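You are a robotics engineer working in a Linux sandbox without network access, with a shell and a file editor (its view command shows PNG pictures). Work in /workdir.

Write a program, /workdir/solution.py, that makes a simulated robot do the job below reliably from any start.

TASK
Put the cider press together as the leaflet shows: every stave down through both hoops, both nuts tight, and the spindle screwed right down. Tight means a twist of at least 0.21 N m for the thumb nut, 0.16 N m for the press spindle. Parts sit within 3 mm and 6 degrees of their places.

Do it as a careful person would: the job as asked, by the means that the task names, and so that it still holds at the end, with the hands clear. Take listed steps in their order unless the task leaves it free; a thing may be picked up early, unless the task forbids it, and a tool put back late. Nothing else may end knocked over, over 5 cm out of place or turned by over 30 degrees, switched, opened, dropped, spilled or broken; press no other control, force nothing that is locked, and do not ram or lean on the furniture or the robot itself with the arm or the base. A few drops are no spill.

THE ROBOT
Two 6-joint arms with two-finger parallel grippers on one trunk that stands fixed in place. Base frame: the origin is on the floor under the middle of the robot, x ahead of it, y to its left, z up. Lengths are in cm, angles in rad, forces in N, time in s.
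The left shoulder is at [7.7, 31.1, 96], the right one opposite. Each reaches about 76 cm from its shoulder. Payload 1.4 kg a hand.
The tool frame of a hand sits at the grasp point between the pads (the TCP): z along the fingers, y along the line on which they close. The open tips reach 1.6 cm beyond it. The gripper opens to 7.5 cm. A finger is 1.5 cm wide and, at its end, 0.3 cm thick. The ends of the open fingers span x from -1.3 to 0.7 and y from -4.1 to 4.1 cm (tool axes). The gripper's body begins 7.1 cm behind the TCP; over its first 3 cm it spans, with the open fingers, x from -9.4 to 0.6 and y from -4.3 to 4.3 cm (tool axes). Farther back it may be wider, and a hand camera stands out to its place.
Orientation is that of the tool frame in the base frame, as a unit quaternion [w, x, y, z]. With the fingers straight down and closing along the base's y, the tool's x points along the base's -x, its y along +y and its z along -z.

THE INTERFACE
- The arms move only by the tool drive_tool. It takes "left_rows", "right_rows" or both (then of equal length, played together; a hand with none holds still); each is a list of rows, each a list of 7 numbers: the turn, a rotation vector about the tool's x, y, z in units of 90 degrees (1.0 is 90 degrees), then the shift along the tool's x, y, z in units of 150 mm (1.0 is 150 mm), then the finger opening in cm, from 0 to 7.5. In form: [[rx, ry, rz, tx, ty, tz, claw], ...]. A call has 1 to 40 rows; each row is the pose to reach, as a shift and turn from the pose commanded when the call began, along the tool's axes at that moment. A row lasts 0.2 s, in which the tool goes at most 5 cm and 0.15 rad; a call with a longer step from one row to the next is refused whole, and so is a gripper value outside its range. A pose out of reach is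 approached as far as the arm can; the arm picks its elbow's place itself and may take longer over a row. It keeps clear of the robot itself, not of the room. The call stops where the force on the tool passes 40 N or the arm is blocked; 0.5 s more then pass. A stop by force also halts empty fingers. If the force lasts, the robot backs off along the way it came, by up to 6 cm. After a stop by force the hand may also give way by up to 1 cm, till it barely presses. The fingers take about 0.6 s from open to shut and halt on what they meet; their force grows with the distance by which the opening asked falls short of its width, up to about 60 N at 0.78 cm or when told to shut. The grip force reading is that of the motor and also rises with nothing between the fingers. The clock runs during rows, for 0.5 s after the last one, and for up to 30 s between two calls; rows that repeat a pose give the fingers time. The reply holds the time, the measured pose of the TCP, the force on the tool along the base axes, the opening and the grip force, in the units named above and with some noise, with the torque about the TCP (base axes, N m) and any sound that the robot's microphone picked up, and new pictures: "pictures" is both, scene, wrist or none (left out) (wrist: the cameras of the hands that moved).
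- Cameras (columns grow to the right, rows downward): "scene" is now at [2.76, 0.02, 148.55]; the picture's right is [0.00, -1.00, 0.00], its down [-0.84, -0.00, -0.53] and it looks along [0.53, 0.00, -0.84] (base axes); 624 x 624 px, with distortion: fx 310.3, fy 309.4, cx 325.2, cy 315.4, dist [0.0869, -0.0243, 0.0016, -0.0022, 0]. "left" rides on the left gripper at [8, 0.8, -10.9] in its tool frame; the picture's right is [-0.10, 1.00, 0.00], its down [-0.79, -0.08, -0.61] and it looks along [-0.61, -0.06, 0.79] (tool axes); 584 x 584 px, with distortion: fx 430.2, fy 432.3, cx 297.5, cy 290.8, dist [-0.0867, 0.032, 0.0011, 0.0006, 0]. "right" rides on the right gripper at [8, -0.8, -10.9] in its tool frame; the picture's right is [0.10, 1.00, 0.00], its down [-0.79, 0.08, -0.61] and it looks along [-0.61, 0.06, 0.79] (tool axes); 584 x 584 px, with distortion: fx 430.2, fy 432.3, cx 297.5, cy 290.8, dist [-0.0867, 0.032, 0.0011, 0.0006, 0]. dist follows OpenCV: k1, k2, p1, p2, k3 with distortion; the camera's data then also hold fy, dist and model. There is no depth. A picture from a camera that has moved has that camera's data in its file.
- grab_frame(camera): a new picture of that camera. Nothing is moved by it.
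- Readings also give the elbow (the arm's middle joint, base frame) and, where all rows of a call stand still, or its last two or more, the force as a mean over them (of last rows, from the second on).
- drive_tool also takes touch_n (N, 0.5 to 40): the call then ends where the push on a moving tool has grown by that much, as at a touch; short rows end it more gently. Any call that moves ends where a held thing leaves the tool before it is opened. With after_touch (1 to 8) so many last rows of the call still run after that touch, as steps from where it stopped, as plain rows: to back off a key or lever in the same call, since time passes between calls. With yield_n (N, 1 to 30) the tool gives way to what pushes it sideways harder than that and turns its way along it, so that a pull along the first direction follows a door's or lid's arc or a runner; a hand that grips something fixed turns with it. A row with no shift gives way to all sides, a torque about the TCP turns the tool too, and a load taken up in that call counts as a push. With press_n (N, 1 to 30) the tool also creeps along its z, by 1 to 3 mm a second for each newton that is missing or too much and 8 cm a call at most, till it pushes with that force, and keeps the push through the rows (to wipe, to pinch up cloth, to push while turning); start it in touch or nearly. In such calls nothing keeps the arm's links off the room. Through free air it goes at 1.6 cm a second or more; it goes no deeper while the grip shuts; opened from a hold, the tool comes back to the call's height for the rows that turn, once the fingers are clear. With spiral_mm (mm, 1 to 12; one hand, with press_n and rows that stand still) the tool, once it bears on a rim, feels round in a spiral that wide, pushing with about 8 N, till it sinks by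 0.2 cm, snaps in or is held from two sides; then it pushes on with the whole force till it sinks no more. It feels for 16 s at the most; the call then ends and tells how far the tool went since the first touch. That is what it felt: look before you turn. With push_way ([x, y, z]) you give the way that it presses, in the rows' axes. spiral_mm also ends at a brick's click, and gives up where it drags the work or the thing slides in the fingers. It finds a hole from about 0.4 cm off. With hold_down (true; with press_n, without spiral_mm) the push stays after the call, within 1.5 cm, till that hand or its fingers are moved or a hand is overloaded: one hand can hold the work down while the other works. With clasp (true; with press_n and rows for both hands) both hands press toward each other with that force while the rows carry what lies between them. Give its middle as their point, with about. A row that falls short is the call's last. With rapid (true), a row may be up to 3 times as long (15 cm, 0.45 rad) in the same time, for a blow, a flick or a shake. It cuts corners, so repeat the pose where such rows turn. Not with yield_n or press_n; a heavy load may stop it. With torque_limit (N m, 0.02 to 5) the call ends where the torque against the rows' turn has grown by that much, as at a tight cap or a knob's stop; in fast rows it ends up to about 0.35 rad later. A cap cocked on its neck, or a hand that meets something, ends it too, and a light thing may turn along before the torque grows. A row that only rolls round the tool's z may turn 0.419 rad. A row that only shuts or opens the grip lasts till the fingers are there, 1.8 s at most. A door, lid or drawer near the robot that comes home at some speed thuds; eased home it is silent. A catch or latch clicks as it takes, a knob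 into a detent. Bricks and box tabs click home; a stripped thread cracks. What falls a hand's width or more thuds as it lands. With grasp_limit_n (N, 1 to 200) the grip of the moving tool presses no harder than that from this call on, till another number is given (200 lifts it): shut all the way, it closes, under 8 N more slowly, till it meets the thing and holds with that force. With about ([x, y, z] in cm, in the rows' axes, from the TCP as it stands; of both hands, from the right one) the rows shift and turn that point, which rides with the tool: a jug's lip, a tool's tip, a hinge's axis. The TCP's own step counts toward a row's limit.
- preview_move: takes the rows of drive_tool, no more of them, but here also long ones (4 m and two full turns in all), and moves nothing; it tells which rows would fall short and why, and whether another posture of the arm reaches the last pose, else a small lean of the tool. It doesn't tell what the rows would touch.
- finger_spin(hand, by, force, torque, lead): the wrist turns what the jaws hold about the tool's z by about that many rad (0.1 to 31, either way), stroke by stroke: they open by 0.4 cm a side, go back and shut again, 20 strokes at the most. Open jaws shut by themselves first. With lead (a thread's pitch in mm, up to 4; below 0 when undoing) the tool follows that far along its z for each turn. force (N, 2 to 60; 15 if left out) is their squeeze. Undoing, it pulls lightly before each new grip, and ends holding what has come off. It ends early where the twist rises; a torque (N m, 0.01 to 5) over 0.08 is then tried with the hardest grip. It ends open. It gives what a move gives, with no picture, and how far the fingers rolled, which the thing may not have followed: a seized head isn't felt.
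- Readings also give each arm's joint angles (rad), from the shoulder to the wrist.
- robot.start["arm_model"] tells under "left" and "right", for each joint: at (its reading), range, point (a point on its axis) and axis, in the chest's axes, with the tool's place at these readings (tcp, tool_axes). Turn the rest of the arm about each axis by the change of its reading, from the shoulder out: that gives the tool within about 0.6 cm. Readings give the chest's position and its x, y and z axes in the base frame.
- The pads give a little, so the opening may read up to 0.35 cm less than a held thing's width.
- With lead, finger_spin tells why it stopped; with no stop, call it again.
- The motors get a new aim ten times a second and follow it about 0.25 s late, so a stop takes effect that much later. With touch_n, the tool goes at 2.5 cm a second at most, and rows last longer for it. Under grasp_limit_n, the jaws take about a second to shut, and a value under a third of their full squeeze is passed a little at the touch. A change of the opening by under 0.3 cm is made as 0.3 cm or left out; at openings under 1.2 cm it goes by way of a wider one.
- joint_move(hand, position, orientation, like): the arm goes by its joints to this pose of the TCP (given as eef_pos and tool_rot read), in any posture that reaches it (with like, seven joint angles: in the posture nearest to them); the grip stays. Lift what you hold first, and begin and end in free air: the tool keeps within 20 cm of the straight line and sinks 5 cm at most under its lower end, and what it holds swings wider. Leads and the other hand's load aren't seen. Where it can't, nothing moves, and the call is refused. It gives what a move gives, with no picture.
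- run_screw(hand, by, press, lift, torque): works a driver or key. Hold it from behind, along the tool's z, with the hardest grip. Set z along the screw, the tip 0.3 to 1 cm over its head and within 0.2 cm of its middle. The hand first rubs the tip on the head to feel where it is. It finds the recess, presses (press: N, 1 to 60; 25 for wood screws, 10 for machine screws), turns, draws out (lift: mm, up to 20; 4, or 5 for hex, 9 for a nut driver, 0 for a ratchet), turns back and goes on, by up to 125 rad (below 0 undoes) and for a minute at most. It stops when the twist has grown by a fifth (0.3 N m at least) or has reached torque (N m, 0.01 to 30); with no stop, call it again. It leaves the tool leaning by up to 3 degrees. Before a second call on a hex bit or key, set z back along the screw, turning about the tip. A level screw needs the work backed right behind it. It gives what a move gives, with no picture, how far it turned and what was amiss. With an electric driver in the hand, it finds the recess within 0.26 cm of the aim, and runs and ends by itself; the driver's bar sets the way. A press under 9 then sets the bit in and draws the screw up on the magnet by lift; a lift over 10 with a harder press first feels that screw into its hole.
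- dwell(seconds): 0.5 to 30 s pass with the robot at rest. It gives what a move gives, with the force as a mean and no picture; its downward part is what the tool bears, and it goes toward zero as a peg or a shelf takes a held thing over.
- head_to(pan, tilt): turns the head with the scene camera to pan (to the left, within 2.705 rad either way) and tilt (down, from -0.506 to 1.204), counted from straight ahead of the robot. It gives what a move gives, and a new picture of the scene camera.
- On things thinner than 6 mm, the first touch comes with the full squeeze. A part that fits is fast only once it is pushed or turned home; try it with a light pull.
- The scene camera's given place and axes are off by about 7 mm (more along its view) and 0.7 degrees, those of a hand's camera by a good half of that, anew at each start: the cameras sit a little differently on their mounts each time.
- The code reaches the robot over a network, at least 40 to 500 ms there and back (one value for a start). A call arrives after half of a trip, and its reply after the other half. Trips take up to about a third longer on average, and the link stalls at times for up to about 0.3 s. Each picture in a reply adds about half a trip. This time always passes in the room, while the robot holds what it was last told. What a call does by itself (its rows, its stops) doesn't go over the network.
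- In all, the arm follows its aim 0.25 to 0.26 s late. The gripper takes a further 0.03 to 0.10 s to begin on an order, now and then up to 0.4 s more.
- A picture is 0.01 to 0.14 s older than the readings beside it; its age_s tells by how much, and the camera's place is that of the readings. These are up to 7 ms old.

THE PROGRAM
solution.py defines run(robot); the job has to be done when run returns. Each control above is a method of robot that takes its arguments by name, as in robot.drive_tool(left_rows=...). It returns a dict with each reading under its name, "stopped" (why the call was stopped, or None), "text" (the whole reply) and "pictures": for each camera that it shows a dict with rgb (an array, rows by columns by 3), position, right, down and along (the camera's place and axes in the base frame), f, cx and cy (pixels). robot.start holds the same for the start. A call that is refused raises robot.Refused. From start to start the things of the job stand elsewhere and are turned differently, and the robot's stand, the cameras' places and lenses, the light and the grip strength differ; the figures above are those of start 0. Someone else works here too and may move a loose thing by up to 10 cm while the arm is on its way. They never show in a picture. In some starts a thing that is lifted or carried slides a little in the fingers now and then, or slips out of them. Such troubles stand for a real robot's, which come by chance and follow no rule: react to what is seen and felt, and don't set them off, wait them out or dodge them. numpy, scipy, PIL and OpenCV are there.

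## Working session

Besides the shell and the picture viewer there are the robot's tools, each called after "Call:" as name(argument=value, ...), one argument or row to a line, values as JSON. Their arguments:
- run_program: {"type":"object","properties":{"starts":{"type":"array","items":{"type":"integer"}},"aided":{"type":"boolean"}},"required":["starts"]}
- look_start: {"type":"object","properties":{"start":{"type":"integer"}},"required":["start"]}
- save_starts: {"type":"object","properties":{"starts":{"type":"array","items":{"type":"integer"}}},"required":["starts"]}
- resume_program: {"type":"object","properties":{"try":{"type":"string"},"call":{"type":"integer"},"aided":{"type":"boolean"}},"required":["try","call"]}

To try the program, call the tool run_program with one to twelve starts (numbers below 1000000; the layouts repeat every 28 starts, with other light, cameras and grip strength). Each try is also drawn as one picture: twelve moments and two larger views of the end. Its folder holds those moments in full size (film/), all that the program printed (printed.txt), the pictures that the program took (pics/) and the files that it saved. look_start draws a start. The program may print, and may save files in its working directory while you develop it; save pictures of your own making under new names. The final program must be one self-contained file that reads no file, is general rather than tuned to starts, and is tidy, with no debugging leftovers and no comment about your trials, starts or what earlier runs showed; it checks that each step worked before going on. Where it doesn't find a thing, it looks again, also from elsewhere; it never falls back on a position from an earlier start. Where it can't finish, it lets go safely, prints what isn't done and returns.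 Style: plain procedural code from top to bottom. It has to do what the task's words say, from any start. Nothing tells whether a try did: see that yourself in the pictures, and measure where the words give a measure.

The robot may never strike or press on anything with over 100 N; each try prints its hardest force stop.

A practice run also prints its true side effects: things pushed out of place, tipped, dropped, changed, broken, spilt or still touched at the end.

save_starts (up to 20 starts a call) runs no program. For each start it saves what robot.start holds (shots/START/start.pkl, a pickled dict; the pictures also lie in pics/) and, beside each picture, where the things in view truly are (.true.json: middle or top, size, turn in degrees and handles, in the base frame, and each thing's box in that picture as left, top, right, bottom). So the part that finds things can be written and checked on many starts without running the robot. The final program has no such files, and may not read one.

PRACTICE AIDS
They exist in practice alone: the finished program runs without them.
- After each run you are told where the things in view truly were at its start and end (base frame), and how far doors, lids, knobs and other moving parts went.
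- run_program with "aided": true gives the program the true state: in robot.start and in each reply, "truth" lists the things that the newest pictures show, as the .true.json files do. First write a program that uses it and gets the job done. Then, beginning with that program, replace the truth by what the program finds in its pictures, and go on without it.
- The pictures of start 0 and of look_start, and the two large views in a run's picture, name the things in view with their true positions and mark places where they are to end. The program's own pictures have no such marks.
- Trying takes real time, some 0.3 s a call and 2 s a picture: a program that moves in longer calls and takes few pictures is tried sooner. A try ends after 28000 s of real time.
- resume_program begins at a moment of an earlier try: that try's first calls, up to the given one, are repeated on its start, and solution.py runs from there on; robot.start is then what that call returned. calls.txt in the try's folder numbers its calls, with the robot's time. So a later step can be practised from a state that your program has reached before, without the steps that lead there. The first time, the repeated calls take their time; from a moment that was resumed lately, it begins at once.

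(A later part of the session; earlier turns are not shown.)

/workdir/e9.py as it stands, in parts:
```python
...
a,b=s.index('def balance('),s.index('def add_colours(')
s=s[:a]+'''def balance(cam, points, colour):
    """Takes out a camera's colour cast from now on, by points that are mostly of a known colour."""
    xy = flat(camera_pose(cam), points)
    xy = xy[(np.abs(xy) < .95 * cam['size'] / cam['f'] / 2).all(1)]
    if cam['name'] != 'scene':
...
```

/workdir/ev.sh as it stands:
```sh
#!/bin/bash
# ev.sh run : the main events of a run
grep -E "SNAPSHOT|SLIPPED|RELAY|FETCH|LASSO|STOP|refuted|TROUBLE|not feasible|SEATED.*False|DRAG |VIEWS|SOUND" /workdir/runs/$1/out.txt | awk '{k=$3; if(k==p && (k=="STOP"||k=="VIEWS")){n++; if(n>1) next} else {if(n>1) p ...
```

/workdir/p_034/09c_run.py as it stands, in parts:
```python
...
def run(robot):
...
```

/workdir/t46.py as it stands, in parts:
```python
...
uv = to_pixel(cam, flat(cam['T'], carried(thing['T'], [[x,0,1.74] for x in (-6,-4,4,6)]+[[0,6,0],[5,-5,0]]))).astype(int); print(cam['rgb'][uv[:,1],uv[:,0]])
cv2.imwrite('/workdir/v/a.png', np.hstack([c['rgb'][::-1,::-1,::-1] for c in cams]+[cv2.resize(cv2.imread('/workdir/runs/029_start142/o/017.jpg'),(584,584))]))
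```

Call:
run_program(
  starts=[183,144,185,186,187,188,189,190,191,192,193,195],
  aided=true,
)

```text
start 183: the program ran to its end; ended at 1638 s after 843 calls; force stops 0; side effects: none; picture: runs/034_start183/film.png
truly, at the start (base frame, cm): press pan middle [57.7, -4.6, 83.0], turned -13.0 degrees; hoop frame middle [67.8, -28.5, 77.1], turned -90.0 degrees; stave middle [43.9, 30.7, 79.1], turned -79.0 degrees; stave middle [44.8, 26.2, 79.1], turned -79.0 degrees; stave middle [45.7, 21.6, 79.1], turned -79.0 degrees; stave middle [46.5, 17.1, 79.1], turned -79.0 degrees; stave middle [47.4, 12.6, 79.1], turned -79.0 degrees; stave middle [49.0, 31.7, 79.1], turned -79.0 degrees; stave middle [49.9, 27.2, 79.1], turned -79.0 degrees; stave middle [50.8, 22.7, 79.1], turned -79.0 degrees; stave middle [51.6, 18.1, 79.1], turned -79.0 degrees; stave middle [52.5, 13.6, 79.1], turned -79.0 degrees; wooden plunger middle [47.7, -28.5, 79.2], turned -97.0 degrees; crossbeam middle [70.3, 25.4, 75.1], turned -6.0 degrees; spacer sleeve middle [44.7, -47.6, 76.8], turned -54.0 degrees; spacer sleeve middle [46.0, -38.9, 76.8], turned -86.0 degrees
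truly, at the end (base frame, cm): press pan middle [54.6, -3.9, 83.0], turned -13.0 degrees; hoop frame middle [54.9, -2.5, 80.1], turned -12.0 degrees; stave middle [58.2, -6.2, 81.5], turned -138.0 degrees; stave middle [59.5, -0.5, 81.5], turned -66.0 degrees; stave middle [50.3, -4.5, 81.5], turned -66.0 degrees; stave middle [55.4, -7.5, 81.5], turned -174.0 degrees; stave middle [57.4, 1.8, 81.5], turned -30.0 degrees; stave middle [51.5, 1.2, 81.5], turned -138.0 degrees; stave middle [54.4, 2.5, 81.5], turned 6.0 degrees; stave middle [50.0, -1.5, 81.5], turned -102.0 degrees; stave middle [52.4, -6.8, 81.5], turned -31.0 degrees; stave middle [59.8, -3.5, 81.5], turned -102.0 degrees; wooden plunger middle [54.8, -2.4, 82.2], turned -63.0 degrees; crossbeam middle [54.9, -2.6, 89.9], turned -13.0 degrees; spacer sleeve middle [63.2, -4.4, 86.0], turned 9.0 degrees; spacer sleeve middle [46.6, -0.7, 86.0], turned -52.0 degrees
The press is put together.

start 144: the program ran to its end; ended at 1436 s after 670 calls; force stops 0; side effects: none; picture: runs/034_start144/film.png
truly, at the start (base frame, cm): press pan middle [64.9, -1.3, 83.0], turned -88.0 degrees; hoop frame middle [65.2, -25.3, 77.1], turned -102.0 degrees; stave middle [46.5, 34.9, 79.1], turned -87.0 degrees; stave middle [46.7, 30.3, 79.1], turned -87.0 degrees; stave middle [47.0, 25.7, 79.1], turned -87.0 degrees; stave middle [47.2, 21.1, 79.1], turned -87.0 degrees; stave middle [47.5, 16.5, 79.1], turned -87.0 degrees; stave middle [51.7, 35.2, 79.1], turned -87.0 degrees; stave middle [51.9, 30.6, 79.1], turned -87.0 degrees; stave middle [52.2, 26.0, 79.1], turned -87.0 degrees; stave middle [52.4, 21.4, 79.1], turned -87.0 degrees; stave middle [52.7, 16.8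, 79.1], turned -87.0 degrees; wooden plunger middle [44.9, -11.3, 79.2], turned -39.0 degrees; crossbeam middle [72.4, 40.6, 75.1], turned -70.0 degrees; spacer sleeve middle [79.6, -13.2, 76.8], turned -77.0 degrees; spacer sleeve middle [42.3, -26.8, 76.8], turned 47.0 degrees
truly, at the end (base frame, cm): press pan middle [50.1, -0.9, 83.0], turned -100.0 degrees; hoop frame middle [51.6, -1.1, 80.1], turned -100.0 degrees; stave middle [53.8, -5.6, 81.5], turned -154.0 degrees; stave middle [47.2, 1.2, 81.5], turned -118.0 degrees; stave middle [46.7, -1.8, 81.5], turned -82.0 degrees; stave middle [55.1, 2.4, 81.5], turned -46.0 degrees; stave middle [50.7, -6.0, 81.5], turned -10.0 degrees; stave middle [56.0, -3.4, 81.5], turned -118.0 degrees; stave middle [56.5, -0.4, 81.5], turned -82.0 degrees; stave middle [48.0, -4.6, 81.5], turned -46.0 degrees; stave middle [52.4, 3.8, 81.5], turned -10.0 degrees; stave middle [49.4, 3.4, 81.5], turned 26.0 degrees; wooden plunger middle [51.7, -1.2, 82.2], turned -63.0 degrees; crossbeam middle [72.4, 40.6, 75.1], turned -70.0 degrees; spacer sleeve middle [79.6, -13.2, 76.8], turned -77.0 degrees; spacer sleeve middle [53.0, 7.2, 86.0], turned 113.0 degrees
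Trouble: I cannot reach to put in the sleeve
Trouble: I cannot reach to put in the sleeve
Trouble: I cannot reach to put in the sleeve
Trouble: I cannot reach to put in the sleeve
Trouble: I cannot reach to put in the sleeve
Not done: beam not in place, spindle not in place, sleeve not in place, nut not in place, nut not in place, spindle not tight, nut not tight, nut not tight

start 185: the program ran to its end; ended at 2163 s after 988 calls; force stops 0; side effects: none; picture: runs/034_start185/film.png
truly, at the start (base frame, cm): press pan middle [65.1, -7.2, 83.0], turned -160.0 degrees; hoop frame middle [64.3, -36.4, 77.1], turned -99.0 degrees; stave middle [49.7, 29.5, 79.1], turned -86.0 degrees; stave middle [50.1, 24.9, 79.1], turned -86.0 degrees; stave middle [50.4, 20.3, 79.1], turned -86.0 degrees; stave middle [50.7, 15.7, 79.1], turned -86.0 degrees; stave middle [51.0, 11.1, 79.1], turned -86.0 degrees; stave middle [54.9, 29.9, 79.1], turned -86.0 degrees; stave middle [55.2, 25.3, 79.1], turned -86.0 degrees; stave middle [55.6, 20.7, 79.1], turned -86.0 degrees; stave middle [55.9, 16.1, 79.1], turned -86.0 degrees; stave middle [56.2, 11.5, 79.1], turned -86.0 degrees; wooden plunger middle [48.8, -27.3, 79.2], turned 143.0 degrees; crossbeam middle [69.8, 26.0, 75.1], turned -120.0 degrees; spacer sleeve middle [77.4, -32.8, 76.8], turned -56.0 degrees; spacer sleeve middle [48.4, -45.9, 76.8], turned -157.0 degrees
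truly, at the end (base frame, cm): press pan middle [54.5, -6.1, 83.0], turned -176.0 degrees; hoop frame middle [54.7, -7.5, 80.1], turned 4.0 degrees; stave middle [58.9, -10.1, 81.5], turned -122.0 degrees; stave middle [56.6, -12.1, 81.5], turned -158.0 degrees; stave middle [53.5, -12.4, 81.5], turned -14.0 degrees; stave middle [50.9, -10.7, 81.5], turned -50.0 degrees; stave middle [52.8, -2.9, 81.5], turned -158.0 degrees; stave middle [59.7, -7.1, 81.5], turned -86.0 degrees; stave middle [50.4, -4.9, 81.5], turned -122.0 degrees; stave middle [58.5, -4.3, 81.5], turned -50.0 degrees; stave middle [49.7, -7.9, 81.5], turned -86.0 degrees; stave middle [55.9, -2.7, 81.5], turned -14.0 degrees; wooden plunger middle [54.5, -7.6, 82.2], turned 87.0 degrees; crossbeam middle [54.5, -7.5, 89.9], turned 5.0 degrees; spacer sleeve middle [46.1, -8.1, 86.0], turned -82.0 degrees; spacer sleeve middle [63.0, -6.8, 86.0], turned -34.0 degrees
The press is put together.

start 186: the program ran to its end; ended at 1892 s after 897 calls; force stops 0; side effects: none; picture: runs/034_start186/film.png
truly, at the start (base frame, cm): press pan middle [54.1, -2.8, 83.0], turned 175.0 degrees; hoop frame middle [68.8, -38.6, 77.1], turned -84.0 degrees; stave middle [47.2, 31.0, 79.1], turned -94.0 degrees; stave middle [46.9, 26.4, 79.1], turned -94.0 degrees; stave middle [46.6, 21.8, 79.1], turned -94.0 degrees; stave middle [46.3, 17.2, 79.1], turned -94.0 degrees; stave middle [45.9, 12.6, 79.1], turned -94.0 degrees; stave middle [52.3, 30.6, 79.1], turned -94.0 degrees; stave middle [52.0, 26.1, 79.1], turned -94.0 degrees; stave middle [51.7, 21.5, 79.1], turned -94.0 degrees; stave middle [51.4, 16.9, 79.1], turned -94.0 degrees; stave middle [51.1,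 12.3, 79.1], turned -94.0 degrees; wooden plunger middle [47.8, -23.1, 79.2], turned -17.0 degrees; crossbeam middle [75.5, 30.3, 75.1], turned -143.0 degrees; spacer sleeve middle [70.9, -15.6, 76.8], turned 98.0 degrees; spacer sleeve middle [42.1, -33.3, 76.8], turned 147.0 degrees
truly, at the end (base frame, cm): press pan middle [54.1, -2.8, 83.0], turned 175.0 degrees; hoop frame middle [54.1, -4.2, 80.1], turned -5.0 degrees; stave middle [55.2, -9.1, 81.5], turned -167.0 degrees; stave middle [57.9, -7.5, 81.5], turned -131.0 degrees; stave middle [59.0, -4.6, 81.5], turned -95.0 degrees; stave middle [58.3, -1.6, 81.5], turned -59.0 degrees; stave middle [49.8, -6.8, 81.5], turned -59.0 degrees; stave middle [52.9, 0.7, 81.5], turned -167.0 degrees; stave middle [56.0, 0.4, 81.5], turned -23.0 degrees; stave middle [52.1, -8.8, 81.5], turned -23.0 degrees; stave middle [50.3, -0.9, 81.5], turned -131.0 degrees; stave middle [49.1, -3.8, 81.5], turned -95.0 degrees; wooden plunger middle [54.0, -4.3, 82.2], turned 84.0 degrees; crossbeam middle [54.0, -4.3, 89.9], turned 175.0 degrees; spacer sleeve middle [45.6, -3.5, 86.0], turned -175.0 degrees; spacer sleeve middle [62.5, -5.0, 86.0], turned 113.0 degrees
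The press is put together.

start 187: the program ran to its end; ended at 2114 s after 867 calls; force stops 0; side effects: none; picture: runs/034_start187/film.png
truly, at the start (base frame, cm): press pan middle [49.1, -1.7, 83.0], turned -90.0 degrees; hoop frame middle [53.0, -26.6, 77.1], turned 112.0 degrees; stave middle [32.2, 39.2, 79.1], turned -91.0 degrees; stave middle [32.1, 34.6, 79.1], turned -91.0 degrees; stave middle [32.0, 30.0, 79.1], turned -91.0 degrees; stave middle [31.9, 25.4, 79.1], turned -91.0 degrees; stave middle [31.9, 20.8, 79.1], turned -91.0 degrees; stave middle [37.4, 39.1, 79.1], turned -91.0 degrees; stave middle [37.3, 34.5, 79.1], turned -91.0 degrees; stave middle [37.2, 29.9, 79.1], turned -91.0 degrees; stave middle [37.1, 25.3, 79.1], turned -91.0 degrees; stave middle [37.1, 20.7, 79.1], turned -91.0 degrees; wooden plunger middle [31.5, -18.6, 79.2], turned -178.0 degrees; crossbeam middle [63.5, 28.6, 75.1], turned -179.0 degrees; spacer sleeve middle [39.6, -19.8, 76.8], turned 111.0 degrees; spacer sleeve middle [28.8, -40.7, 76.8], turned 63.0 degrees
truly, at the end (base frame, cm): press pan middle [41.9, -1.3, 83.0], turned -90.0 degrees; hoop frame middle [43.3, -1.3, 80.1], turned -90.0 degrees; stave middle [48.1, -2.8, 81.5], turned -108.0 degrees; stave middle [48.1, 0.3, 81.5], turned 108.0 degrees; stave middle [43.4, -6.2, 81.5], turned -180.0 degrees; stave middle [43.3, 3.7, 81.5], turned 179.0 degrees; stave middle [46.3, -5.3, 81.5], turned -144.0 degrees; stave middle [40.4, -5.3, 81.5], turned 144.0 degrees; stave middle [46.3, 2.8, 81.5], turned 144.0 degrees; stave middle [38.6, -2.8, 81.5], turned 109.0 degrees; stave middle [40.4, 2.8, 81.5], turned -144.0 degrees; stave middle [38.6,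 0.2, 81.5], turned -108.0 degrees; wooden plunger middle [43.3, -1.4, 82.2], turned -89.0 degrees; crossbeam middle [43.2, -1.3, 89.9], turned 90.0 degrees; spacer sleeve middle [43.3, -9.9, 86.0], turned 156.0 degrees; spacer sleeve middle [43.2, 7.1, 86.0], turned -147.0 degrees
The press is put together.

start 188: the program ran to its end; ended at 1610 s after 756 calls; force stops 0; side effects: none; picture: runs/034_start188/film.png
truly, at the start (base frame, cm): press pan middle [46.8, 0.0, 83.0], turned -94.0 degrees; hoop frame middle [76.8, -39.7, 77.1], turned -22.0 degrees; stave middle [44.5, 40.6, 79.1], turned -95.0 degrees; stave middle [44.0, 36.0, 79.1], turned -95.0 degrees; stave middle [43.6, 31.4, 79.1], turned -95.0 degrees; stave middle [43.2, 26.9, 79.1], turned -95.0 degrees; stave middle [42.7, 22.3, 79.1], turned -95.0 degrees; stave middle [49.6, 40.1, 79.1], turned -95.0 degrees; stave middle [49.2, 35.5, 79.1], turned -95.0 degrees; stave middle [48.8, 31.0, 79.1], turned -95.0 degrees; stave middle [48.3, 26.4, 79.1], turned -95.0 degrees; stave middle [47.9, 21.8, 79.1], turned -95.0 degrees; wooden plunger middle [51.6, -29.5, 79.2], turned -116.0 degrees; crossbeam middle [65.4, 29.3, 75.1], turned 5.0 degrees; spacer sleeve middle [65.2, -12.3, 76.8], turned -150.0 degrees; spacer sleeve middle [60.8, -5.2, 76.8], turned -138.0 degrees
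truly, at the end (base frame, cm): press pan middle [47.0, 4.9, 83.0], turned -82.0 degrees; hoop frame middle [48.3, 5.0, 80.1], turned 98.0 degrees; stave middle [49.1, 0.0, 81.5], turned -171.0 degrees; stave middle [53.3, 4.2, 81.5], turned -100.0 degrees; stave middle [51.9, 1.4, 81.5], turned -136.0 degrees; stave middle [50.7, 9.4, 81.5], turned 152.0 degrees; stave middle [43.8, 2.8, 81.5], turned -64.0 degrees; stave middle [52.9, 7.2, 81.5], turned 117.0 degrees; stave middle [44.9, 8.5, 81.5], turned -136.0 degrees; stave middle [46.0, 0.5, 81.5], turned 152.0 degrees; stave middle [43.5, 5.8, 81.5], turned -100.0 degrees; stave middle [47.6, 9.9, 81.5], turned 8.0 degrees; wooden plunger middle [48.2, 5.0, 82.2], turned -77.0 degrees; crossbeam middle [48.3, 5.1, 89.9], turned -82.0 degrees; spacer sleeve middle [47.2, 13.5, 86.0], turned -150.0 degrees; spacer sleeve middle [49.7, -3.3, 86.0], turned -113.0 degrees
Looking again: the plunger has slipped out
Looking again: the nut has slipped out
The press is put together.

start 189: the program ran to its end; ended at 1772 s after 907 calls; force stops 0; side effects: none; picture: runs/034_start189/film.png
truly, at the start (base frame, cm): press pan middle [64.9, -7.1, 83.0], turned -96.0 degrees; hoop frame middle [73.8, -42.9, 77.1], turned -152.0 degrees; stave middle [44.8, 27.7, 79.1], turned -84.0 degrees; stave middle [45.3, 23.1, 79.1], turned -84.0 degrees; stave middle [45.7, 18.5, 79.1], turned -84.0 degrees; stave middle [46.2, 13.9, 79.1], turned -84.0 degrees; stave middle [46.7, 9.4, 79.1], turned -84.0 degrees; stave middle [50.0, 28.2, 79.1], turned -84.0 degrees; stave middle [50.5, 23.6, 79.1], turned -84.0 degrees; stave middle [50.9, 19.0, 79.1], turned -84.0 degrees; stave middle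 [51.4, 14.5, 79.1], turned -84.0 degrees; stave middle [51.9, 9.9, 79.1], turned -84.0 degrees; wooden plunger middle [55.5, -27.8, 79.2], turned 78.0 degrees; crossbeam middle [76.3, 26.0, 75.1], turned 60.0 degrees; spacer sleeve middle [50.1, -11.0, 76.8], turned -158.0 degrees; spacer sleeve middle [52.8, -45.2, 76.8], turned 170.0 degrees
truly, at the end (base frame, cm): press pan middle [51.0, -9.4, 83.0], turned -98.0 degrees; hoop frame middle [52.4, -9.6, 80.1], turned -99.0 degrees; stave middle [50.1, -5.2, 81.5], turned -152.0 degrees; stave middle [51.7, -14.5, 81.5], turned -7.0 degrees; stave middle [57.3, -8.7, 81.5], turned -80.0 degrees; stave middle [55.9, -6.0, 81.5], turned -44.0 degrees; stave middle [54.7, -14.0, 81.5], turned -153.0 degrees; stave middle [56.9, -11.8, 81.5], turned -116.0 degrees; stave middle [48.9, -13.2, 81.5], turned -45.0 degrees; stave middle [47.5, -10.4, 81.5], turned -80.0 degrees; stave middle [47.9, -7.3, 81.5], turned -116.0 degrees; stave middle [53.1, -4.6, 81.5], turned -8.0 degrees; wooden plunger middle [52.3, -9.7, 82.2], turned 55.0 degrees; crossbeam middle [52.3, -9.7, 89.9], turned 82.0 degrees; spacer sleeve middle [53.6, -1.3, 86.0], turned -107.0 degrees; spacer sleeve middle [51.1, -18.1, 86.0], turned -171.0 degrees
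The press is put together.

start 190: the program ran to its end; ended at 1826 s after 858 calls; force stops 0; side effects: none; picture: runs/034_start190/film.png
truly, at the start (base frame, cm): press pan middle [45.1, 7.0, 83.0], turned -83.0 degrees; hoop frame middle [55.4, -29.9, 77.1], turned -100.0 degrees; stave middle [36.3, 51.1, 79.1], turned -88.0 degrees; stave middle [36.5, 46.5, 79.1], turned -88.0 degrees; stave middle [36.7, 41.9, 79.1], turned -88.0 degrees; stave middle [36.9, 37.3, 79.1], turned -88.0 degrees; stave middle [37.1, 32.7, 79.1], turned -88.0 degrees; stave middle [41.5, 51.3, 79.1], turned -88.0 degrees; stave middle [41.7, 46.7, 79.1], turned -88.0 degrees; stave middle [41.9, 42.1, 79.1], turned -88.0 degrees; stave middle [42.1, 37.5, 79.1], turned -88.0 degrees; stave middle [42.3, 33.0, 79.1], turned -88.0 degrees; wooden plunger middle [34.1, -13.1, 79.2], turned -85.0 degrees; crossbeam middle [26.5, 8.4, 75.1], turned 90.0 degrees; spacer sleeve middle [32.6, -31.6, 76.8], turned -50.0 degrees; spacer sleeve middle [26.5, -12.8, 76.8], turned 81.0 degrees
truly, at the end (base frame, cm): press pan middle [45.1, 7.0, 83.0], turned -83.0 degrees; hoop frame middle [46.5, 7.1, 80.1], turned -83.0 degrees; stave middle [45.9, 12.1, 81.5], turned -172.0 degrees; stave middle [51.4, 6.1, 81.5], turned -101.0 degrees; stave middle [47.2, 2.1, 81.5], turned -173.0 degrees; stave middle [51.1, 9.2, 81.5], turned 115.0 degrees; stave middle [50.0, 3.4, 81.5], turned -137.0 degrees; stave middle [48.9, 11.4, 81.5], turned 151.0 degrees; stave middle [42.0, 5.0, 81.5], turned 115.0 degrees; stave middle [44.1, 2.7, 81.5], turned 151.0 degrees; stave middle [43.1, 10.7, 81.5], turned -137.0 degrees; stave middle [41.7, 8.0, 81.5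], turned -101.0 degrees; wooden plunger middle [46.4, 7.2, 82.2], turned 12.0 degrees; crossbeam middle [46.5, 7.1, 89.9], turned 97.0 degrees; spacer sleeve middle [47.6, -1.3, 86.0], turned -57.0 degrees; spacer sleeve middle [45.4, 15.6, 86.0], turned -96.0 degrees
The press is put together.

start 191: the program ran to its end; ended at 1541 s after 713 calls; force stops 0; side effects: none; picture: runs/034_start191/film.png
truly, at the start (base frame, cm): press pan middle [47.1, -3.0, 83.0], turned -90.0 degrees; hoop frame middle [61.6, -40.3, 77.1], turned -76.0 degrees; stave middle [41.7, 39.7, 79.1], turned -78.0 degrees; stave middle [42.6, 35.2, 79.1], turned -78.0 degrees; stave middle [43.6, 30.7, 79.1], turned -78.0 degrees; stave middle [44.6, 26.2, 79.1], turned -78.0 degrees; stave middle [45.6, 21.8, 79.1], turned -78.0 degrees; stave middle [46.7, 40.8, 79.1], turned -78.0 degrees; stave middle [47.7, 36.4, 79.1], turned -78.0 degrees; stave middle [48.7, 31.9, 79.1], turned -78.0 degrees; stave middle [49.7, 27.4, 79.1], turned -78.0 degrees; stave middle [50.7, 22.9, 79.1], turned -78.0 degrees; wooden plunger middle [35.2, -21.3, 79.2], turned -129.0 degrees; crossbeam middle [32.4, 12.7, 75.1], turned -82.0 degrees; spacer sleeve middle [36.2, -40.7, 76.8], turned 70.0 degrees; spacer sleeve middle [33.1, -11.8, 76.8], turned 108.0 degrees
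truly, at the end (base frame, cm): press pan middle [43.2, 2.1, 83.0], turned -75.0 degrees; hoop frame middle [44.6, 2.5, 80.1], turned -76.0 degrees; stave middle [43.4, 7.3, 81.5], turned -165.0 degrees; stave middle [39.6, 2.8, 81.5], turned 87.0 degrees; stave middle [48.5, -0.7, 81.5], turned -130.0 degrees; stave middle [45.8, -2.4, 81.5], turned 14.0 degrees; stave middle [40.7, 5.7, 81.5], turned -130.0 degrees; stave middle [48.8, 5.2, 81.5], turned 123.0 degrees; stave middle [40.3, -0.2, 81.5], turned 122.0 degrees; stave middle [42.8, -2.2, 81.5], turned -21.0 degrees; stave middle [46.4, 7.2, 81.5], turned -21.0 degrees; wooden plunger middle [44.6, 2.3, 82.2], turned 6.0 degrees; crossbeam middle [44.5, 2.5, 89.9], turned -76.0 degrees; spacer sleeve middle [46.7, -5.7, 86.0], turned 160.0 degrees; spacer sleeve middle [42.4, 10.7, 86.0], turned 77.0 degrees; thumb nut middle [42.5, 10.7, 91.4], turned -126.0 degrees
The press is put together.

start 192: the program ran to its end; ended at 2098 s after 990 calls; force stops 0; side effects: none; picture: runs/034_start192/film.png
truly, at the start (base frame, cm): press pan middle [61.8, -6.9, 83.0], turned 73.0 degrees; hoop frame middle [64.5, -32.8, 77.1], turned -101.0 degrees; stave middle [38.8, 29.5, 79.1], turned -64.0 degrees; stave middle [40.8, 25.4, 79.1], turned -64.0 degrees; stave middle [42.8, 21.2, 79.1], turned -64.0 degrees; stave middle [44.9, 17.1, 79.1], turned -64.0 degrees; stave middle [46.9, 13.0, 79.1], turned -64.0 degrees; stave middle [43.4, 31.8, 79.1], turned -64.0 degrees; stave middle [45.5, 27.7, 79.1], turned -64.0 degrees; stave middle [47.5, 23.5, 79.1], turned -64.0 degrees; stave middle [49.5, 19.4, 79.1], turned -64.0 degrees; stave middle [51.6, 15.3, 79.1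], turned -64.0 degrees; wooden plunger middle [41.4, -28.4, 79.2], turned -2.0 degrees; crossbeam middle [59.5, 26.7, 75.1], turned -86.0 degrees; spacer sleeve middle [46.1, -4.3, 76.8], turned -84.0 degrees; thumb nut middle [48.8, -25.9, 74.8], turned -87.0 degrees
truly, at the end (base frame, cm): press pan middle [49.0, -5.0, 83.0], turned 86.0 degrees; hoop frame middle [47.6, -5.0, 80.1], turned -94.0 degrees; stave middle [47.9, 0.0, 81.5], turned -4.0 degrees; stave middle [52.3, -6.8, 81.5], turned -112.0 degrees; stave middle [50.3, -9.2, 81.5], turned -148.0 degrees; stave middle [50.8, -1.1, 81.5], turned -40.0 degrees; stave middle [42.8, -6.3, 81.5], turned -76.0 degrees; stave middle [43.0, -3.1, 81.5], turned -111.0 degrees; stave middle [52.5, -3.7, 81.5], turned -76.0 degrees; stave middle [45.0, -0.7, 81.5], turned -148.0 degrees; stave middle [47.3, -9.9, 81.5], turned -4.0 degrees; stave middle [44.4, -8.8, 81.5], turned -40.0 degrees; wooden plunger middle [47.5, -5.0, 82.2], turned -20.0 degrees; crossbeam middle [47.5, -4.9, 89.9], turned -94.0 degrees; spacer sleeve middle [48.1, 3.5, 86.0], turned 170.0 degrees; spacer sleeve middle [47.0, -13.5, 86.0], turned -103.0 degrees
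The press is put together.

start 193: the program ran to its end; ended at 1904 s after 931 calls; force stops 0; side effects: none; picture: runs/034_start193/film.png
truly, at the start (base frame, cm): press pan middle [60.4, 8.7, 83.0], turned -28.0 degrees; hoop frame middle [72.0, -18.3, 77.1], turned -88.0 degrees; stave middle [44.3, 47.7, 79.1], turned -93.0 degrees; stave middle [44.1, 43.1, 79.1], turned -93.0 degrees; stave middle [43.8, 38.5, 79.1], turned -93.0 degrees; stave middle [43.6, 33.9, 79.1], turned -93.0 degrees; stave middle [43.4, 29.3, 79.1], turned -93.0 degrees; stave middle [49.5, 47.4, 79.1], turned -93.0 degrees; stave middle [49.2, 42.8, 79.1], turned -93.0 degrees; stave middle [49.0, 38.2, 79.1], turned -93.0 degrees; stave middle [48.8, 33.6, 79.1], turned -93.0 degrees; stave middle [48.6, 29.0, 79.1], turned -93.0 degrees; wooden plunger middle [56.0, -25.0, 79.2], turned 65.0 degrees; crossbeam middle [71.1, 45.7, 75.1], turned -95.0 degrees; spacer sleeve middle [49.9, -7.6, 76.8], turned 164.0 degrees; spacer sleeve middle [53.7, -15.6, 76.8], turned -140.0 degrees
truly, at the end (base frame, cm): press pan middle [50.5, 12.5, 83.0], turned -88.0 degrees; hoop frame middle [52.0, 12.6, 80.1], turned -87.0 degrees; stave middle [49.2, 8.3, 81.5], turned 147.0 degrees; stave middle [56.7, 14.3, 81.5], turned -70.0 degrees; stave middle [56.8, 11.2, 81.5], turned -106.0 degrees; stave middle [47.2, 13.9, 81.5], turned -105.0 degrees; stave middle [47.3, 10.7, 81.5], turned -70.0 degrees; stave middle [48.8, 16.4, 81.5], turned -141.0 degrees; stave middle [51.7, 17.5, 81.5], turned -177.0 degrees; stave middle [52.2, 7.5, 81.5], turned -177.0 degrees; stave middle [54.7, 16.7, 81.5], turned 147.0 degrees; stave middle [55.1,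 8.6, 81.5], turned -142.0 degrees; wooden plunger middle [52.0, 12.5, 82.2], turned 158.0 degrees; crossbeam middle [52.0, 12.6, 89.9], turned -87.0 degrees; spacer sleeve middle [51.7, 21.1, 86.0], turned -163.0 degrees; spacer sleeve middle [52.3, 4.1, 86.0], turned 163.0 degrees
The press is put together.

start 195: the program ran to its end; ended at 1624 s after 799 calls; force stops 0; side effects: none; picture: runs/034_start195/film.png
truly, at the start (base frame, cm): press pan middle [52.3, 8.3, 83.0], turned 74.0 degrees; hoop frame middle [63.6, -16.8, 77.1], turned 178.0 degrees; stave middle [44.7, 46.9, 79.1], turned -80.0 degrees; stave middle [45.5, 42.4, 79.1], turned -80.0 degrees; stave middle [46.4, 37.8, 79.1], turned -80.0 degrees; stave middle [47.2, 33.3, 79.1], turned -80.0 degrees; stave middle [48.0, 28.8, 79.1], turned -80.0 degrees; stave middle [49.8, 47.8, 79.1], turned -80.0 degrees; stave middle [50.7, 43.3, 79.1], turned -80.0 degrees; stave middle [51.5, 38.8, 79.1], turned -80.0 degrees; stave middle [52.3, 34.2, 79.1], turned -80.0 degrees; stave middle [53.1, 29.7, 79.1], turned -80.0 degrees; wooden plunger middle [46.3, -15.9, 79.2], turned 64.0 degrees; crossbeam middle [71.3, 45.1, 75.1], turned 19.0 degrees; spacer sleeve middle [42.3, -32.8, 76.8], turned -44.0 degrees; spacer sleeve middle [63.8, -34.6, 76.8], turned 79.0 degrees
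truly, at the end (base frame, cm): press pan middle [47.9, 8.0, 83.0], turned 95.0 degrees; hoop frame middle [46.6, 7.9, 80.1], turned -86.0 degrees; stave middle [47.0, 2.9, 81.5], turned -175.0 degrees; stave middle [51.2, 9.8, 81.5], turned 113.0 degrees; stave middle [43.3, 11.7, 81.5], turned -140.0 degrees; stave middle [51.4, 6.7, 81.5], turned -103.0 degrees; stave middle [49.8, 4.1, 81.5], turned -139.0 degrees; stave middle [44.0, 3.7, 81.5], turned 149.0 degrees; stave middle [42.0, 6.0, 81.5], turned 112.0 degrees; stave middle [41.7, 9.1, 81.5], turned -104.0 degrees; stave middle [46.2, 12.9, 81.5], turned -176.0 degrees; stave middle [49.2, 12.2, 81.5], turned -32.0 degrees; wooden plunger middle [46.5, 7.8, 82.2], turned 143.0 degrees; crossbeam middle [46.6, 7.9, 89.9], turned -85.0 degrees; spacer sleeve middle [47.2, -0.5, 86.0], turned 80.0 degrees; spacer sleeve middle [45.8, 16.4, 86.0], turned -169.0 degrees
The press is put together.
```

```bash
cd /workdir; ./ev.sh 034_start144 130 | head -24; for s in 183 185 186 187 188 189 190 191 192 193 195; do echo "== $s"; ./ev.sh 034_start$s 110 | grep -v "SNAPSHOT\|DRAG\|VIEWS.*pan\|RELAY"; done
```

```text
[46 83] SNAPSHOT survey call 46 real 160 cpu 22
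[46 83] LASSO sleeve None
[46 83] LASSO sleeve None
[46 83] LASSO sleeve None
[46 83] LASSO sleeve None
[46 83] RELAY plunger right 0.92 [44.92 -11.17 73.99] [55.07 -50.37 74.00]
[59 132] DRAG -8.50 [-12.00 0.00 0.00] (left 0.02)
[76 186]   VIEWS 1 pan (right right) (((58.50 0.00 83.00) 0))
[76 186] DRAG 8.50 [-7.79 -4.50 0.00] (right 0.02)
[92 226]   VIEWS 2 pan (right left) (((54.20 -3.10 83.00) 0))
[92 226] DRAG 8.50 [-5.20 3.00 0.00] (left 0.02)
[110 272]   VIEWS 3 pan (left right) (((50.10 -0.90 83.00) 0))
[110 272] LASSO sleeve None
[110 272] LASSO sleeve None
[110 272] LASSO sleeve None
[110 272] LASSO sleeve None
[110 272] SNAPSHOT pan call 110 real 928 cpu 312
[138 346] SNAPSHOT hoop call 138 real 1012 cpu 316
[431 820] SNAPSHOT stave call 431 real 1721 cpu 364
[460 879] SNAPSHOT plunger call 460 real 1813 cpu 373
[488 931]   VIEWS 4 sleeve (right right) (((79.60 -13.20 76.80) 0) ((53.00 7.20 86.00) 0))
[492 942]   VIEWS 5 sleeve (right right) (((79.60 -13.20 76.80) 0) ((53.00 7.20 86.00) 0))
   ... 7 more
[520 1020] TROUBLE Traceback (most recent call last):
== 183
== 185
== 186
[789 1597]   VIEWS 1 spindle (left right) ()
[794 1618]   VIEWS 2 spindle (left left) ()
[813 1666]   VIEWS 3 spindle (left left) ()
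[819 1682]   VIEWS 4 spindle (left left) ()
== 187
[503 1161] SEATED beam False (0.09 1.90 0.00)
[532 1218] SEATED beam False (0.11 1.92 0.02)
== 188
[331 671] STOP (right) stopped in row 7 (right hand): the held thing left the tool; the commanded pose is now 
[331 671] SLIPPED plunger [47.08 -14.68 74.33] 7.89 0.00
[337 692]   VIEWS 2 plunger (left right) (((51.00 -19.70 79.20) 0))
[446 870] STOP (right) stopped in row 3 (right hand): the held thing left the tool; the commanded pose is now 
[446 870] SLIPPED nut [48.06 -38.89 74.01] 1.84 0.00
[450 876]   VIEWS 3 nut (right right) (((40.80 -38.20 74.80) 0))
[521 1016] STOP (right) stopped in row 3 (right hand): the held thing left the tool; the commanded pose is now
== 189
== 190
[425 864] SEATED beam False (0.11 1.92 0.00)
[453 905] SEATED beam False (0.10 1.92 0.00)
[480 942] SEATED beam False (0.07 1.91 0.00)
[749 1559] STOP (left) left hand out of reach, approached as far as the arm can ((0.00 -0.60 -1.10))
== 191
== 192
== 193
[467 916]   VIEWS 4 beam (left left) (((71.10 45.70 75.10) 0))
[509 999] SEATED beam False (0.08 1.91 0.00)
[538 1043] SEATED beam False (0.19 1.89 0.01)
== 195
[441 844] SEATED beam False (0.10 1.95 0.02)
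[468 884] SEATED beam False (0.12 1.95 0.00)
[727 1436] STOP (left) left hand out of reach, approached as far as the arm can ((0.40 1.20 0.30))
```

```bash
cd /workdir && ls runs/034_start183 runs/034_start183/film | head -40; ls runs/034_start183/pics | tail -4; for s in 183 185 186 187 188 189 190 191 192 193 195; do echo "== $s: $(grep ' final ' runs/034_start$s/out.txt | awk '{gsub(/[()]/,""); k=$4; if($5>a[k])a[k]=$5; if(!(k in h)||$6*$6>h[k]*h[k])h[k]=$6; if($7>t[k])t[k]=$7} END{for(k in a) printf "%s %.2f/%.2f/%.2f  ", substr(k,1,3), a[k], h[k], t[k]}')"; done
```

```text
runs/034_start183:
calls.txt
film
film.png
o
out.txt
pics
printed.txt
snap_beam.pkl
snap_end.pkl
snap_hoop.pkl
snap_nut.pkl
snap_pan.pkl
snap_plunger.pkl
snap_sleeve.pkl
snap_spindle.pkl
snap_stave.pkl
snap_survey.pkl
snap_tight.pkl
solution.py
views1.pkl

runs/034_start183/film:
00_0s.png
01_28s.png
02_86s.png
03_137s.png
04_224s.png
05_361s.png
06_567s.png
07_747s.png
08_927s.png
09_1084s.png
10_1338s.png
11_1638s.png
895_left.json
895_left.png
898_right.json
898_right.png
== 183: spi 0.11/-0.04/0.01  nut 0.05/-0.02/0.01  bea 0.07/0.10/0.01  plu 0.07/0.07/0.00  hoo 0.07/0.05/0.00  sta 0.05/0.01/0.01  sle 0.02/0.06/0.00  
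== 185: spi 0.11/0.13/0.01  nut 0.05/-0.05/0.01  bea 0.02/0.08/0.00  plu 0.12/0.07/0.00  hoo 0.07/0.05/0.00  sta 0.08/0.01/0.01  sle 0.06/0.08/0.01  
== 186: spi 0.05/0.06/0.01  nut 0.09/-0.04/0.01  bea 0.09/0.10/0.01  plu 0.09/0.07/0.01  hoo 0.09/0.05/0.00  sta 0.07/0.02/0.00  sle 0.06/0.07/0.00  
== 187: spi 0.09/0.07/0.02  nut 0.06/-0.07/0.01  bea 0.04/0.07/0.00  plu 0.08/0.07/0.00  hoo 0.07/0.06/0.00  sta 0.05/0.02/0.00  sle 0.06/0.06/0.01  
== 188: spi 0.18/0.18/0.02  nut 0.05/-0.01/0.00  bea 0.08/0.11/0.01  plu 0.19/0.09/0.00  hoo 0.09/0.07/0.00  sta 0.09/0.02/0.00  sle 0.09/0.08/0.01  
== 189: spi 0.05/0.15/0.02  nut 0.05/-0.05/0.00  bea 0.03/0.09/0.00  plu 0.08/0.07/0.00  hoo 0.09/0.05/0.00  sta 0.06/0.03/0.00  sle 0.07/0.07/0.02  
== 190: spi 0.11/0.09/0.02  nut 0.06/-0.05/0.01  bea 0.06/0.09/0.00  plu 0.10/0.08/0.00  hoo 0.10/0.05/0.00  sta 0.09/0.02/0.01  sle 0.09/0.04/0.01  
== 191: spi 0.17/0.14/0.02  nut 0.07/-0.03/0.01  bea 0.09/0.08/0.01  plu 0.17/0.08/0.00  hoo 0.03/0.05/0.00  sta 0.08/0.03/0.00  sle 0.07/0.06/0.01  
== 192: spi 0.10/0.19/0.01  nut 0.07/-0.03/0.00  bea 0.09/0.09/0.00  plu 0.10/0.09/0.00  hoo 0.06/0.05/0.00  sta 0.07/0.02/0.00  sle 0.05/0.06/0.01  
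== 193: spi 0.09/0.15/0.01  nut 0.05/-0.05/0.00  bea 0.07/0.09/0.00  plu 0.08/0.08/0.00  hoo 0.09/0.06/0.00  sta 0.06/0.01/0.00  sle 0.07/0.06/0.01  
== 195: spi 0.12/0.04/0.02  nut 0.03/-0.06/0.00  bea 0.06/0.09/0.00  plu 0.09/0.10/0.00  hoo 0.07/0.06/0.00  sta 0.07/0.02/0.01  sle 0.10/0.06/0.01  
```

```bash
cd /workdir && cat > ends.py <<'EOF'
# ends.py run... : the last hand picture of each run, upright and cropped -> v/a.png
import cv2, numpy as np, sys, glob
ims = []
for r in sys.argv[1:]:
    f = sorted((p for p in glob.glob(f'/workdir/runs/{r}/pics/*.png') if 'scene' not in p), key=lambda p: int(p.split('/')[-1].split('_')[0]))[-1]
    im = cv2.imread(f)[::-1, ::-1][170:584, 85:499].copy(); cv2.putText(im, r[-3:], (5, 25), 0, .8, (0, 0, 255), 2); ims.append(im)
ims += [ims[0] * 0] * (-len(ims) % 4)
cv2.imwrite('/workdir/v/a.png', np.vstack([np.hstack(ims[i:i + 4]) for i in range(0, len(ims), 4)]))
EOF
python ends.py $(for s in 183 185 186 187 188 189 190 191 192 193 195; do echo 034_start$s; done)
```

```text
(no output)
```

View /workdir/v/a.png

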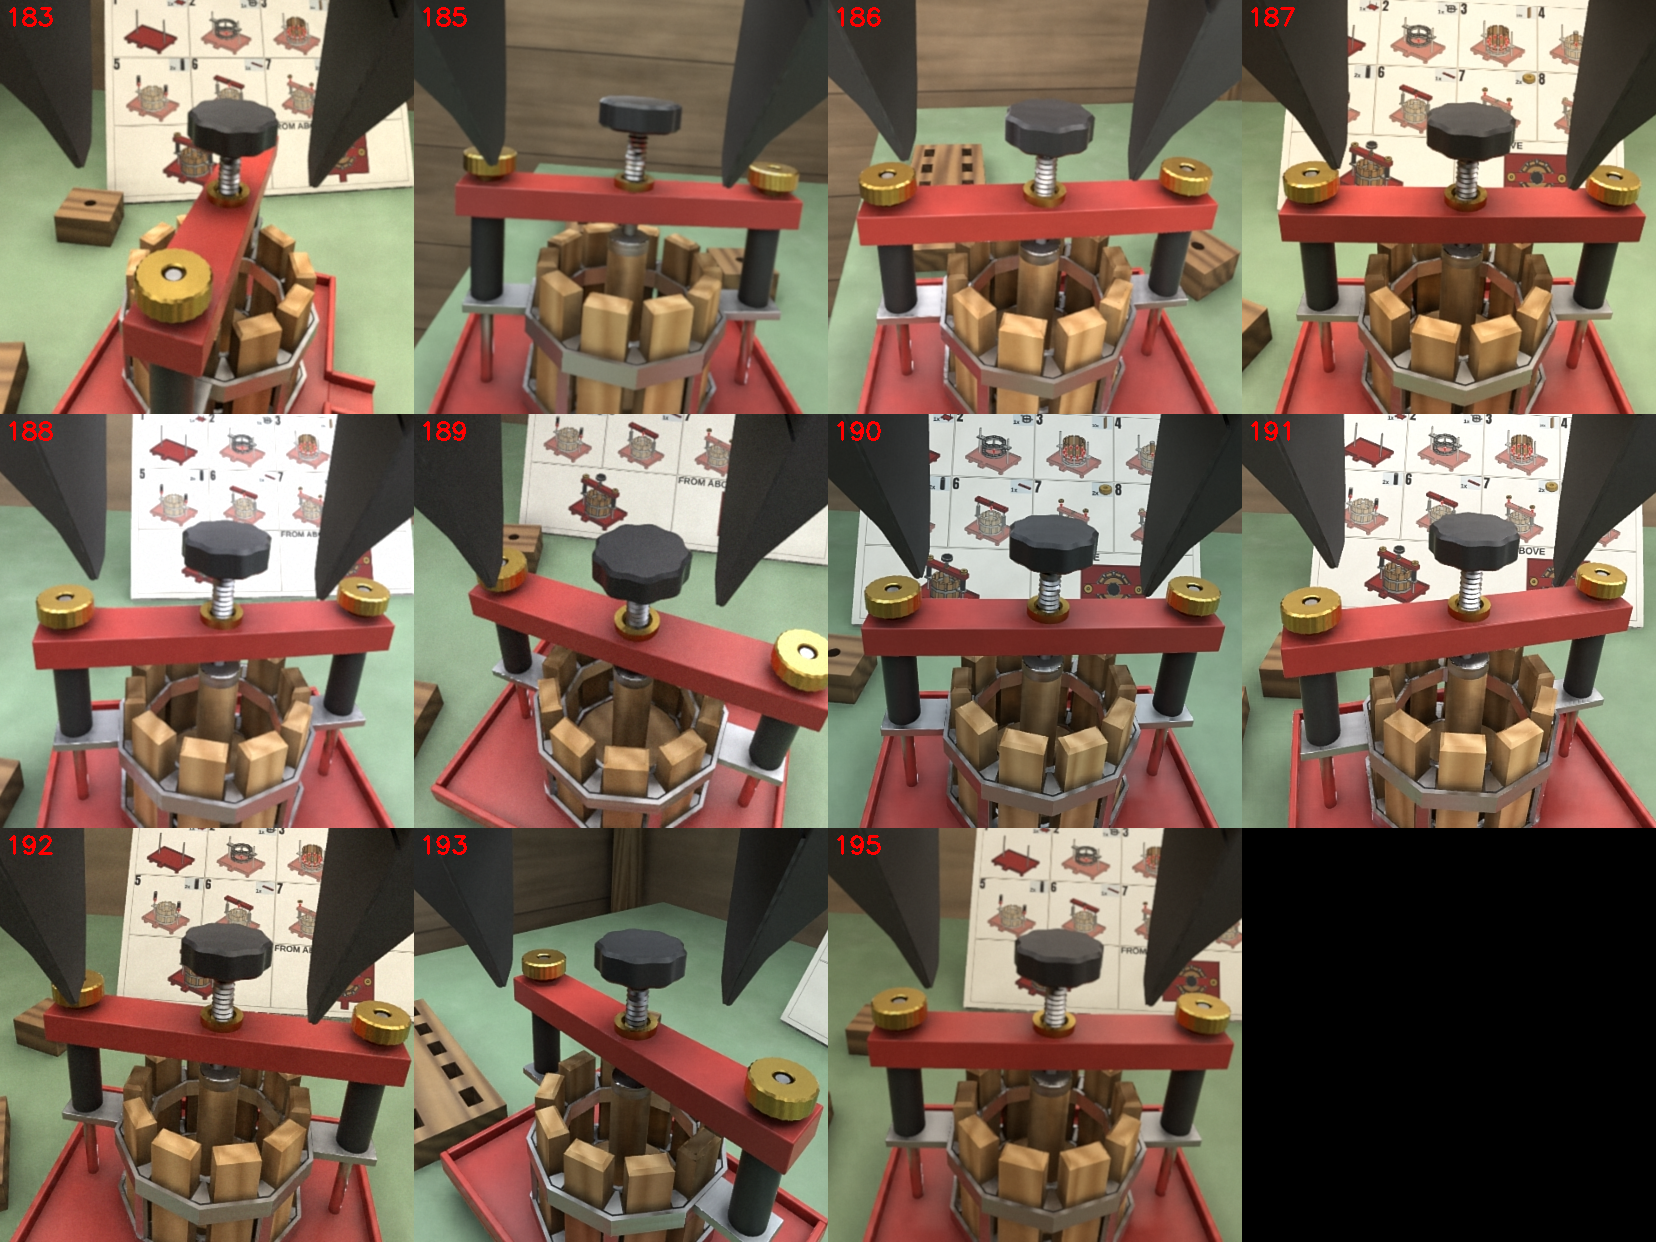

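```bash
cd /workdir && for s in 190 195; do grep -E "beam \(|PLAN beam|SEATED beam|width.*3\.20" runs/034_start$s/out.txt | cut -c1-120; echo; done; grep -h "SEATED beam" runs/03[34]_start*/out.txt runs/029*/out.txt | awk '{print $5, $7}' | sort | uniq -c | sort -k2 | tr '\n' ';'; awk -F'[][ ]' '$2>=515 && $2<=530' runs/034_start188/out.txt | grep -v " spot" | cut -c1-150 | head -14
```

```text
[399 818] PLAN beam left 0.67 3.20 1.90 22.38
[405 830] width 3.19 3.20 6.00 55.20
[414 849] over beam (0.23 3.76 0.01)
[415 851] near beam (0.16 3.47 0.01)
[417 855] near beam (0.13 3.49 0.01)
[418 858] felt beam (0.16 2.10 0.00) (1.30 0.00 -1.90)
[420 858] in beam (0.11 2.07 0.00) True
[421 860] down beam (0.13 1.98 0.01) (2.90 -0.70 -2.20)
[425 864] SEATED beam False (0.11 1.92 0.00)
[425 864] PLAN beam left 0.52 3.20 1.90 49.88
[431 874] width 3.19 3.20 6.00 55.30
[439 884] over beam (0.36 3.90 0.02)
[440 887] near beam (0.36 3.45 0.01)
[442 890] near beam (0.36 3.46 0.01)
[444 894] near beam (0.32 3.55 0.01)
[446 899] felt beam (0.10 2.28 0.01) (0.00 -0.70 -2.00)
[448 899] in beam (0.09 2.31 0.01) True
[449 902] down beam (0.12 1.94 0.00) (-2.90 -0.60 -3.50)
[453 905] SEATED beam False (0.10 1.92 0.00)
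[453 905] PLAN beam left 0.39 3.20 1.90 49.88
[459 914] width 3.19 3.20 6.00 55.00
[466 921] over beam (0.42 3.68 0.02)
[467 923] near beam (0.32 3.48 0.01)
[469 927] near beam (0.24 3.52 0.01)
[471 930] near beam (0.24 3.63 0.01)
[473 936] felt beam (0.08 2.15 0.00) (-1.60 0.20 -2.60)
[475 936] in beam (0.09 2.17 0.01) True
[476 938] down beam (0.08 1.93 0.01) (1.30 -0.20 -2.60)
[480 942] SEATED beam False (0.07 1.91 0.00)
[480 942] PLAN beam left 0.35 3.20 1.90 37.38
[486 952] width 3.19 3.20 6.00 55.30
[493 958] over beam (0.16 3.79 0.01)
[494 961] near beam (0.22 3.50 0.01)
[496 964] near beam (0.25 3.66 0.01)
[498 968] near beam (0.20 3.62 0.01)
[500 973] felt beam (0.09 2.22 0.01) (-0.90 0.10 -2.50)
[502 973] in beam (0.08 2.28 0.01) True
[503 976] down beam (0.09 2.15 0.01) (-0.40 0.60 -1.60)
[507 980] SEATED beam True (0.07 0.08 0.00)
[858 1826] final beam (0.06 0.09 0.00)

[412 798] PLAN beam left 0.60 3.20 1.90 47.48
[418 808] width 3.19 3.20 6.00 60.00
[427 826] over beam (0.47 3.72 0.02)
[428 828] near beam (0.20 3.43 0.01)
[430 831] near beam (0.20 3.44 0.01)
[432 834] near beam (0.20 3.47 0.01)
[434 839] felt beam (0.15 2.18 0.01) (1.60 -0.10 -1.50)
[436 839] in beam (0.11 2.16 0.01) True
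[437 841] down beam (0.16 2.07 0.01) (0.10 -0.60 -2.00)
[441 844] SEATED beam False (0.10 1.95 0.02)
[441 844] PLAN beam left 0.56 3.20 1.90 37.47
[447 853] width 3.19 3.20 6.00 60.20
[454 860] over beam (0.23 3.70 0.01)
[455 865] near beam (0.22 3.52 0.01)
[457 868] near beam (0.26 3.53 0.01)
[459 871] near beam (0.22 3.66 0.01)
[461 876] felt beam (0.10 2.35 0.00) (-0.20 -0.20 -2.20)
[463 876] in beam (0.15 2.40 0.00) True
[464 881] down beam (0.18 1.99 0.00) (-2.60 1.10 -3.60)
[468 884] SEATED beam False (0.12 1.95 0.00)
[468 884] PLAN beam right 0.42 3.20 1.90 47.52
[475 900] width 3.19 3.20 6.00 60.30
[483 909] over beam (0.20 3.55 0.02)
[484 911] near beam (0.16 3.40 0.01)
[486 914] near beam (0.11 3.41 0.01)
[487 917] felt beam (0.11 2.02 0.01) (3.10 1.10 -1.90)
[489 917] in beam (0.12 2.00 0.01) True
[490 919] down beam (0.07 1.97 0.01) (5.00 2.70 -1.80)
[494 922] SEATED beam True (0.05 0.09 0.00)
[799 1624] final beam (0.06 0.09 0.00)

      1 False 1.89;      1 False 1.90;      2 False 1.91;      5 False 1.92;      2 False 1.93;      2 False 1.94;      4 False 1.95;      4 True 0.07;      6 True 0.08;      7 True 0.09;      6 True 0.10;      1 True 0.11;[516 999] turn nut 0.05 2.86 (1.70 -6.30 -0.10)
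[518 1008] turn nut 0.06 2.86 (1.00 -5.20 -2.30)
[520 1012]   see217 r nut:130/0.04 pan:306/0.09 hoo:623/0.14 sta:22/0.25 sta:7/0.00 sta:46/0.05 sta:10/0.14 sta:100/0.09 sta:66/0.04 sta:42/0.08 sta:4
[520 1012]   see218 r nut:137/0.58 pan:317/0.51 hoo:615/0.62 sta:11/0.40 sta:41/0.44 sta:16/0.45 sta:47/0.38 sta:38/0.57 sta:101/0.49 sta:60/0.43 sta:
[520 1012] gauge nut 0.65
[521 1012] newkey right hand out of reach, approached as far as the arm can row 2 (row 2: joint 4 at its end (1 is at the shoulder); short by 1.3 cm a
[521 1016] STOP (right) stopped in row 3 (right hand): the held thing left the tool; the commanded pose is now the measured one ((-1.90 -1.00 -0.70))
[521 1016] turn nut -0.02 1.19 (-1.90 -1.00 -0.70)
[523 1021] STROKES nut right 140.00
[525 1022]   see219 r nut:96/0.55 pan:103/0.55 hoo:508/0.58 sta:55/0.49 sta:81/0.54 sta:69/0.41 sta:23/0.49 sta:71/0.53 sta:15/0.47 sta:47/0.50 sta:7/
[527 1024]   see220 r nut:105/0.55 pan:90/0.50 hoo:479/0.56 sta:59/0.46 sta:84/0.57 sta:71/0.43 sta:24/0.48 sta:76/0.54 sta:14/0.48 sta:49/0.55 sta:6/
[530 1030]   see221 r nut:120/0.49 pan:21/0.57 hoo:106/0.58 sta:21/0.42 sta:4/0.32 sta:94/0.48 bea:180/0.54 plu:9/0.30 sle:31/0.80 |u|=1.3
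[530 1030]     truth-belief nut [-1.92 15.95 0.02] tilt 0 pan [0.57 -0.87 0.07]
```

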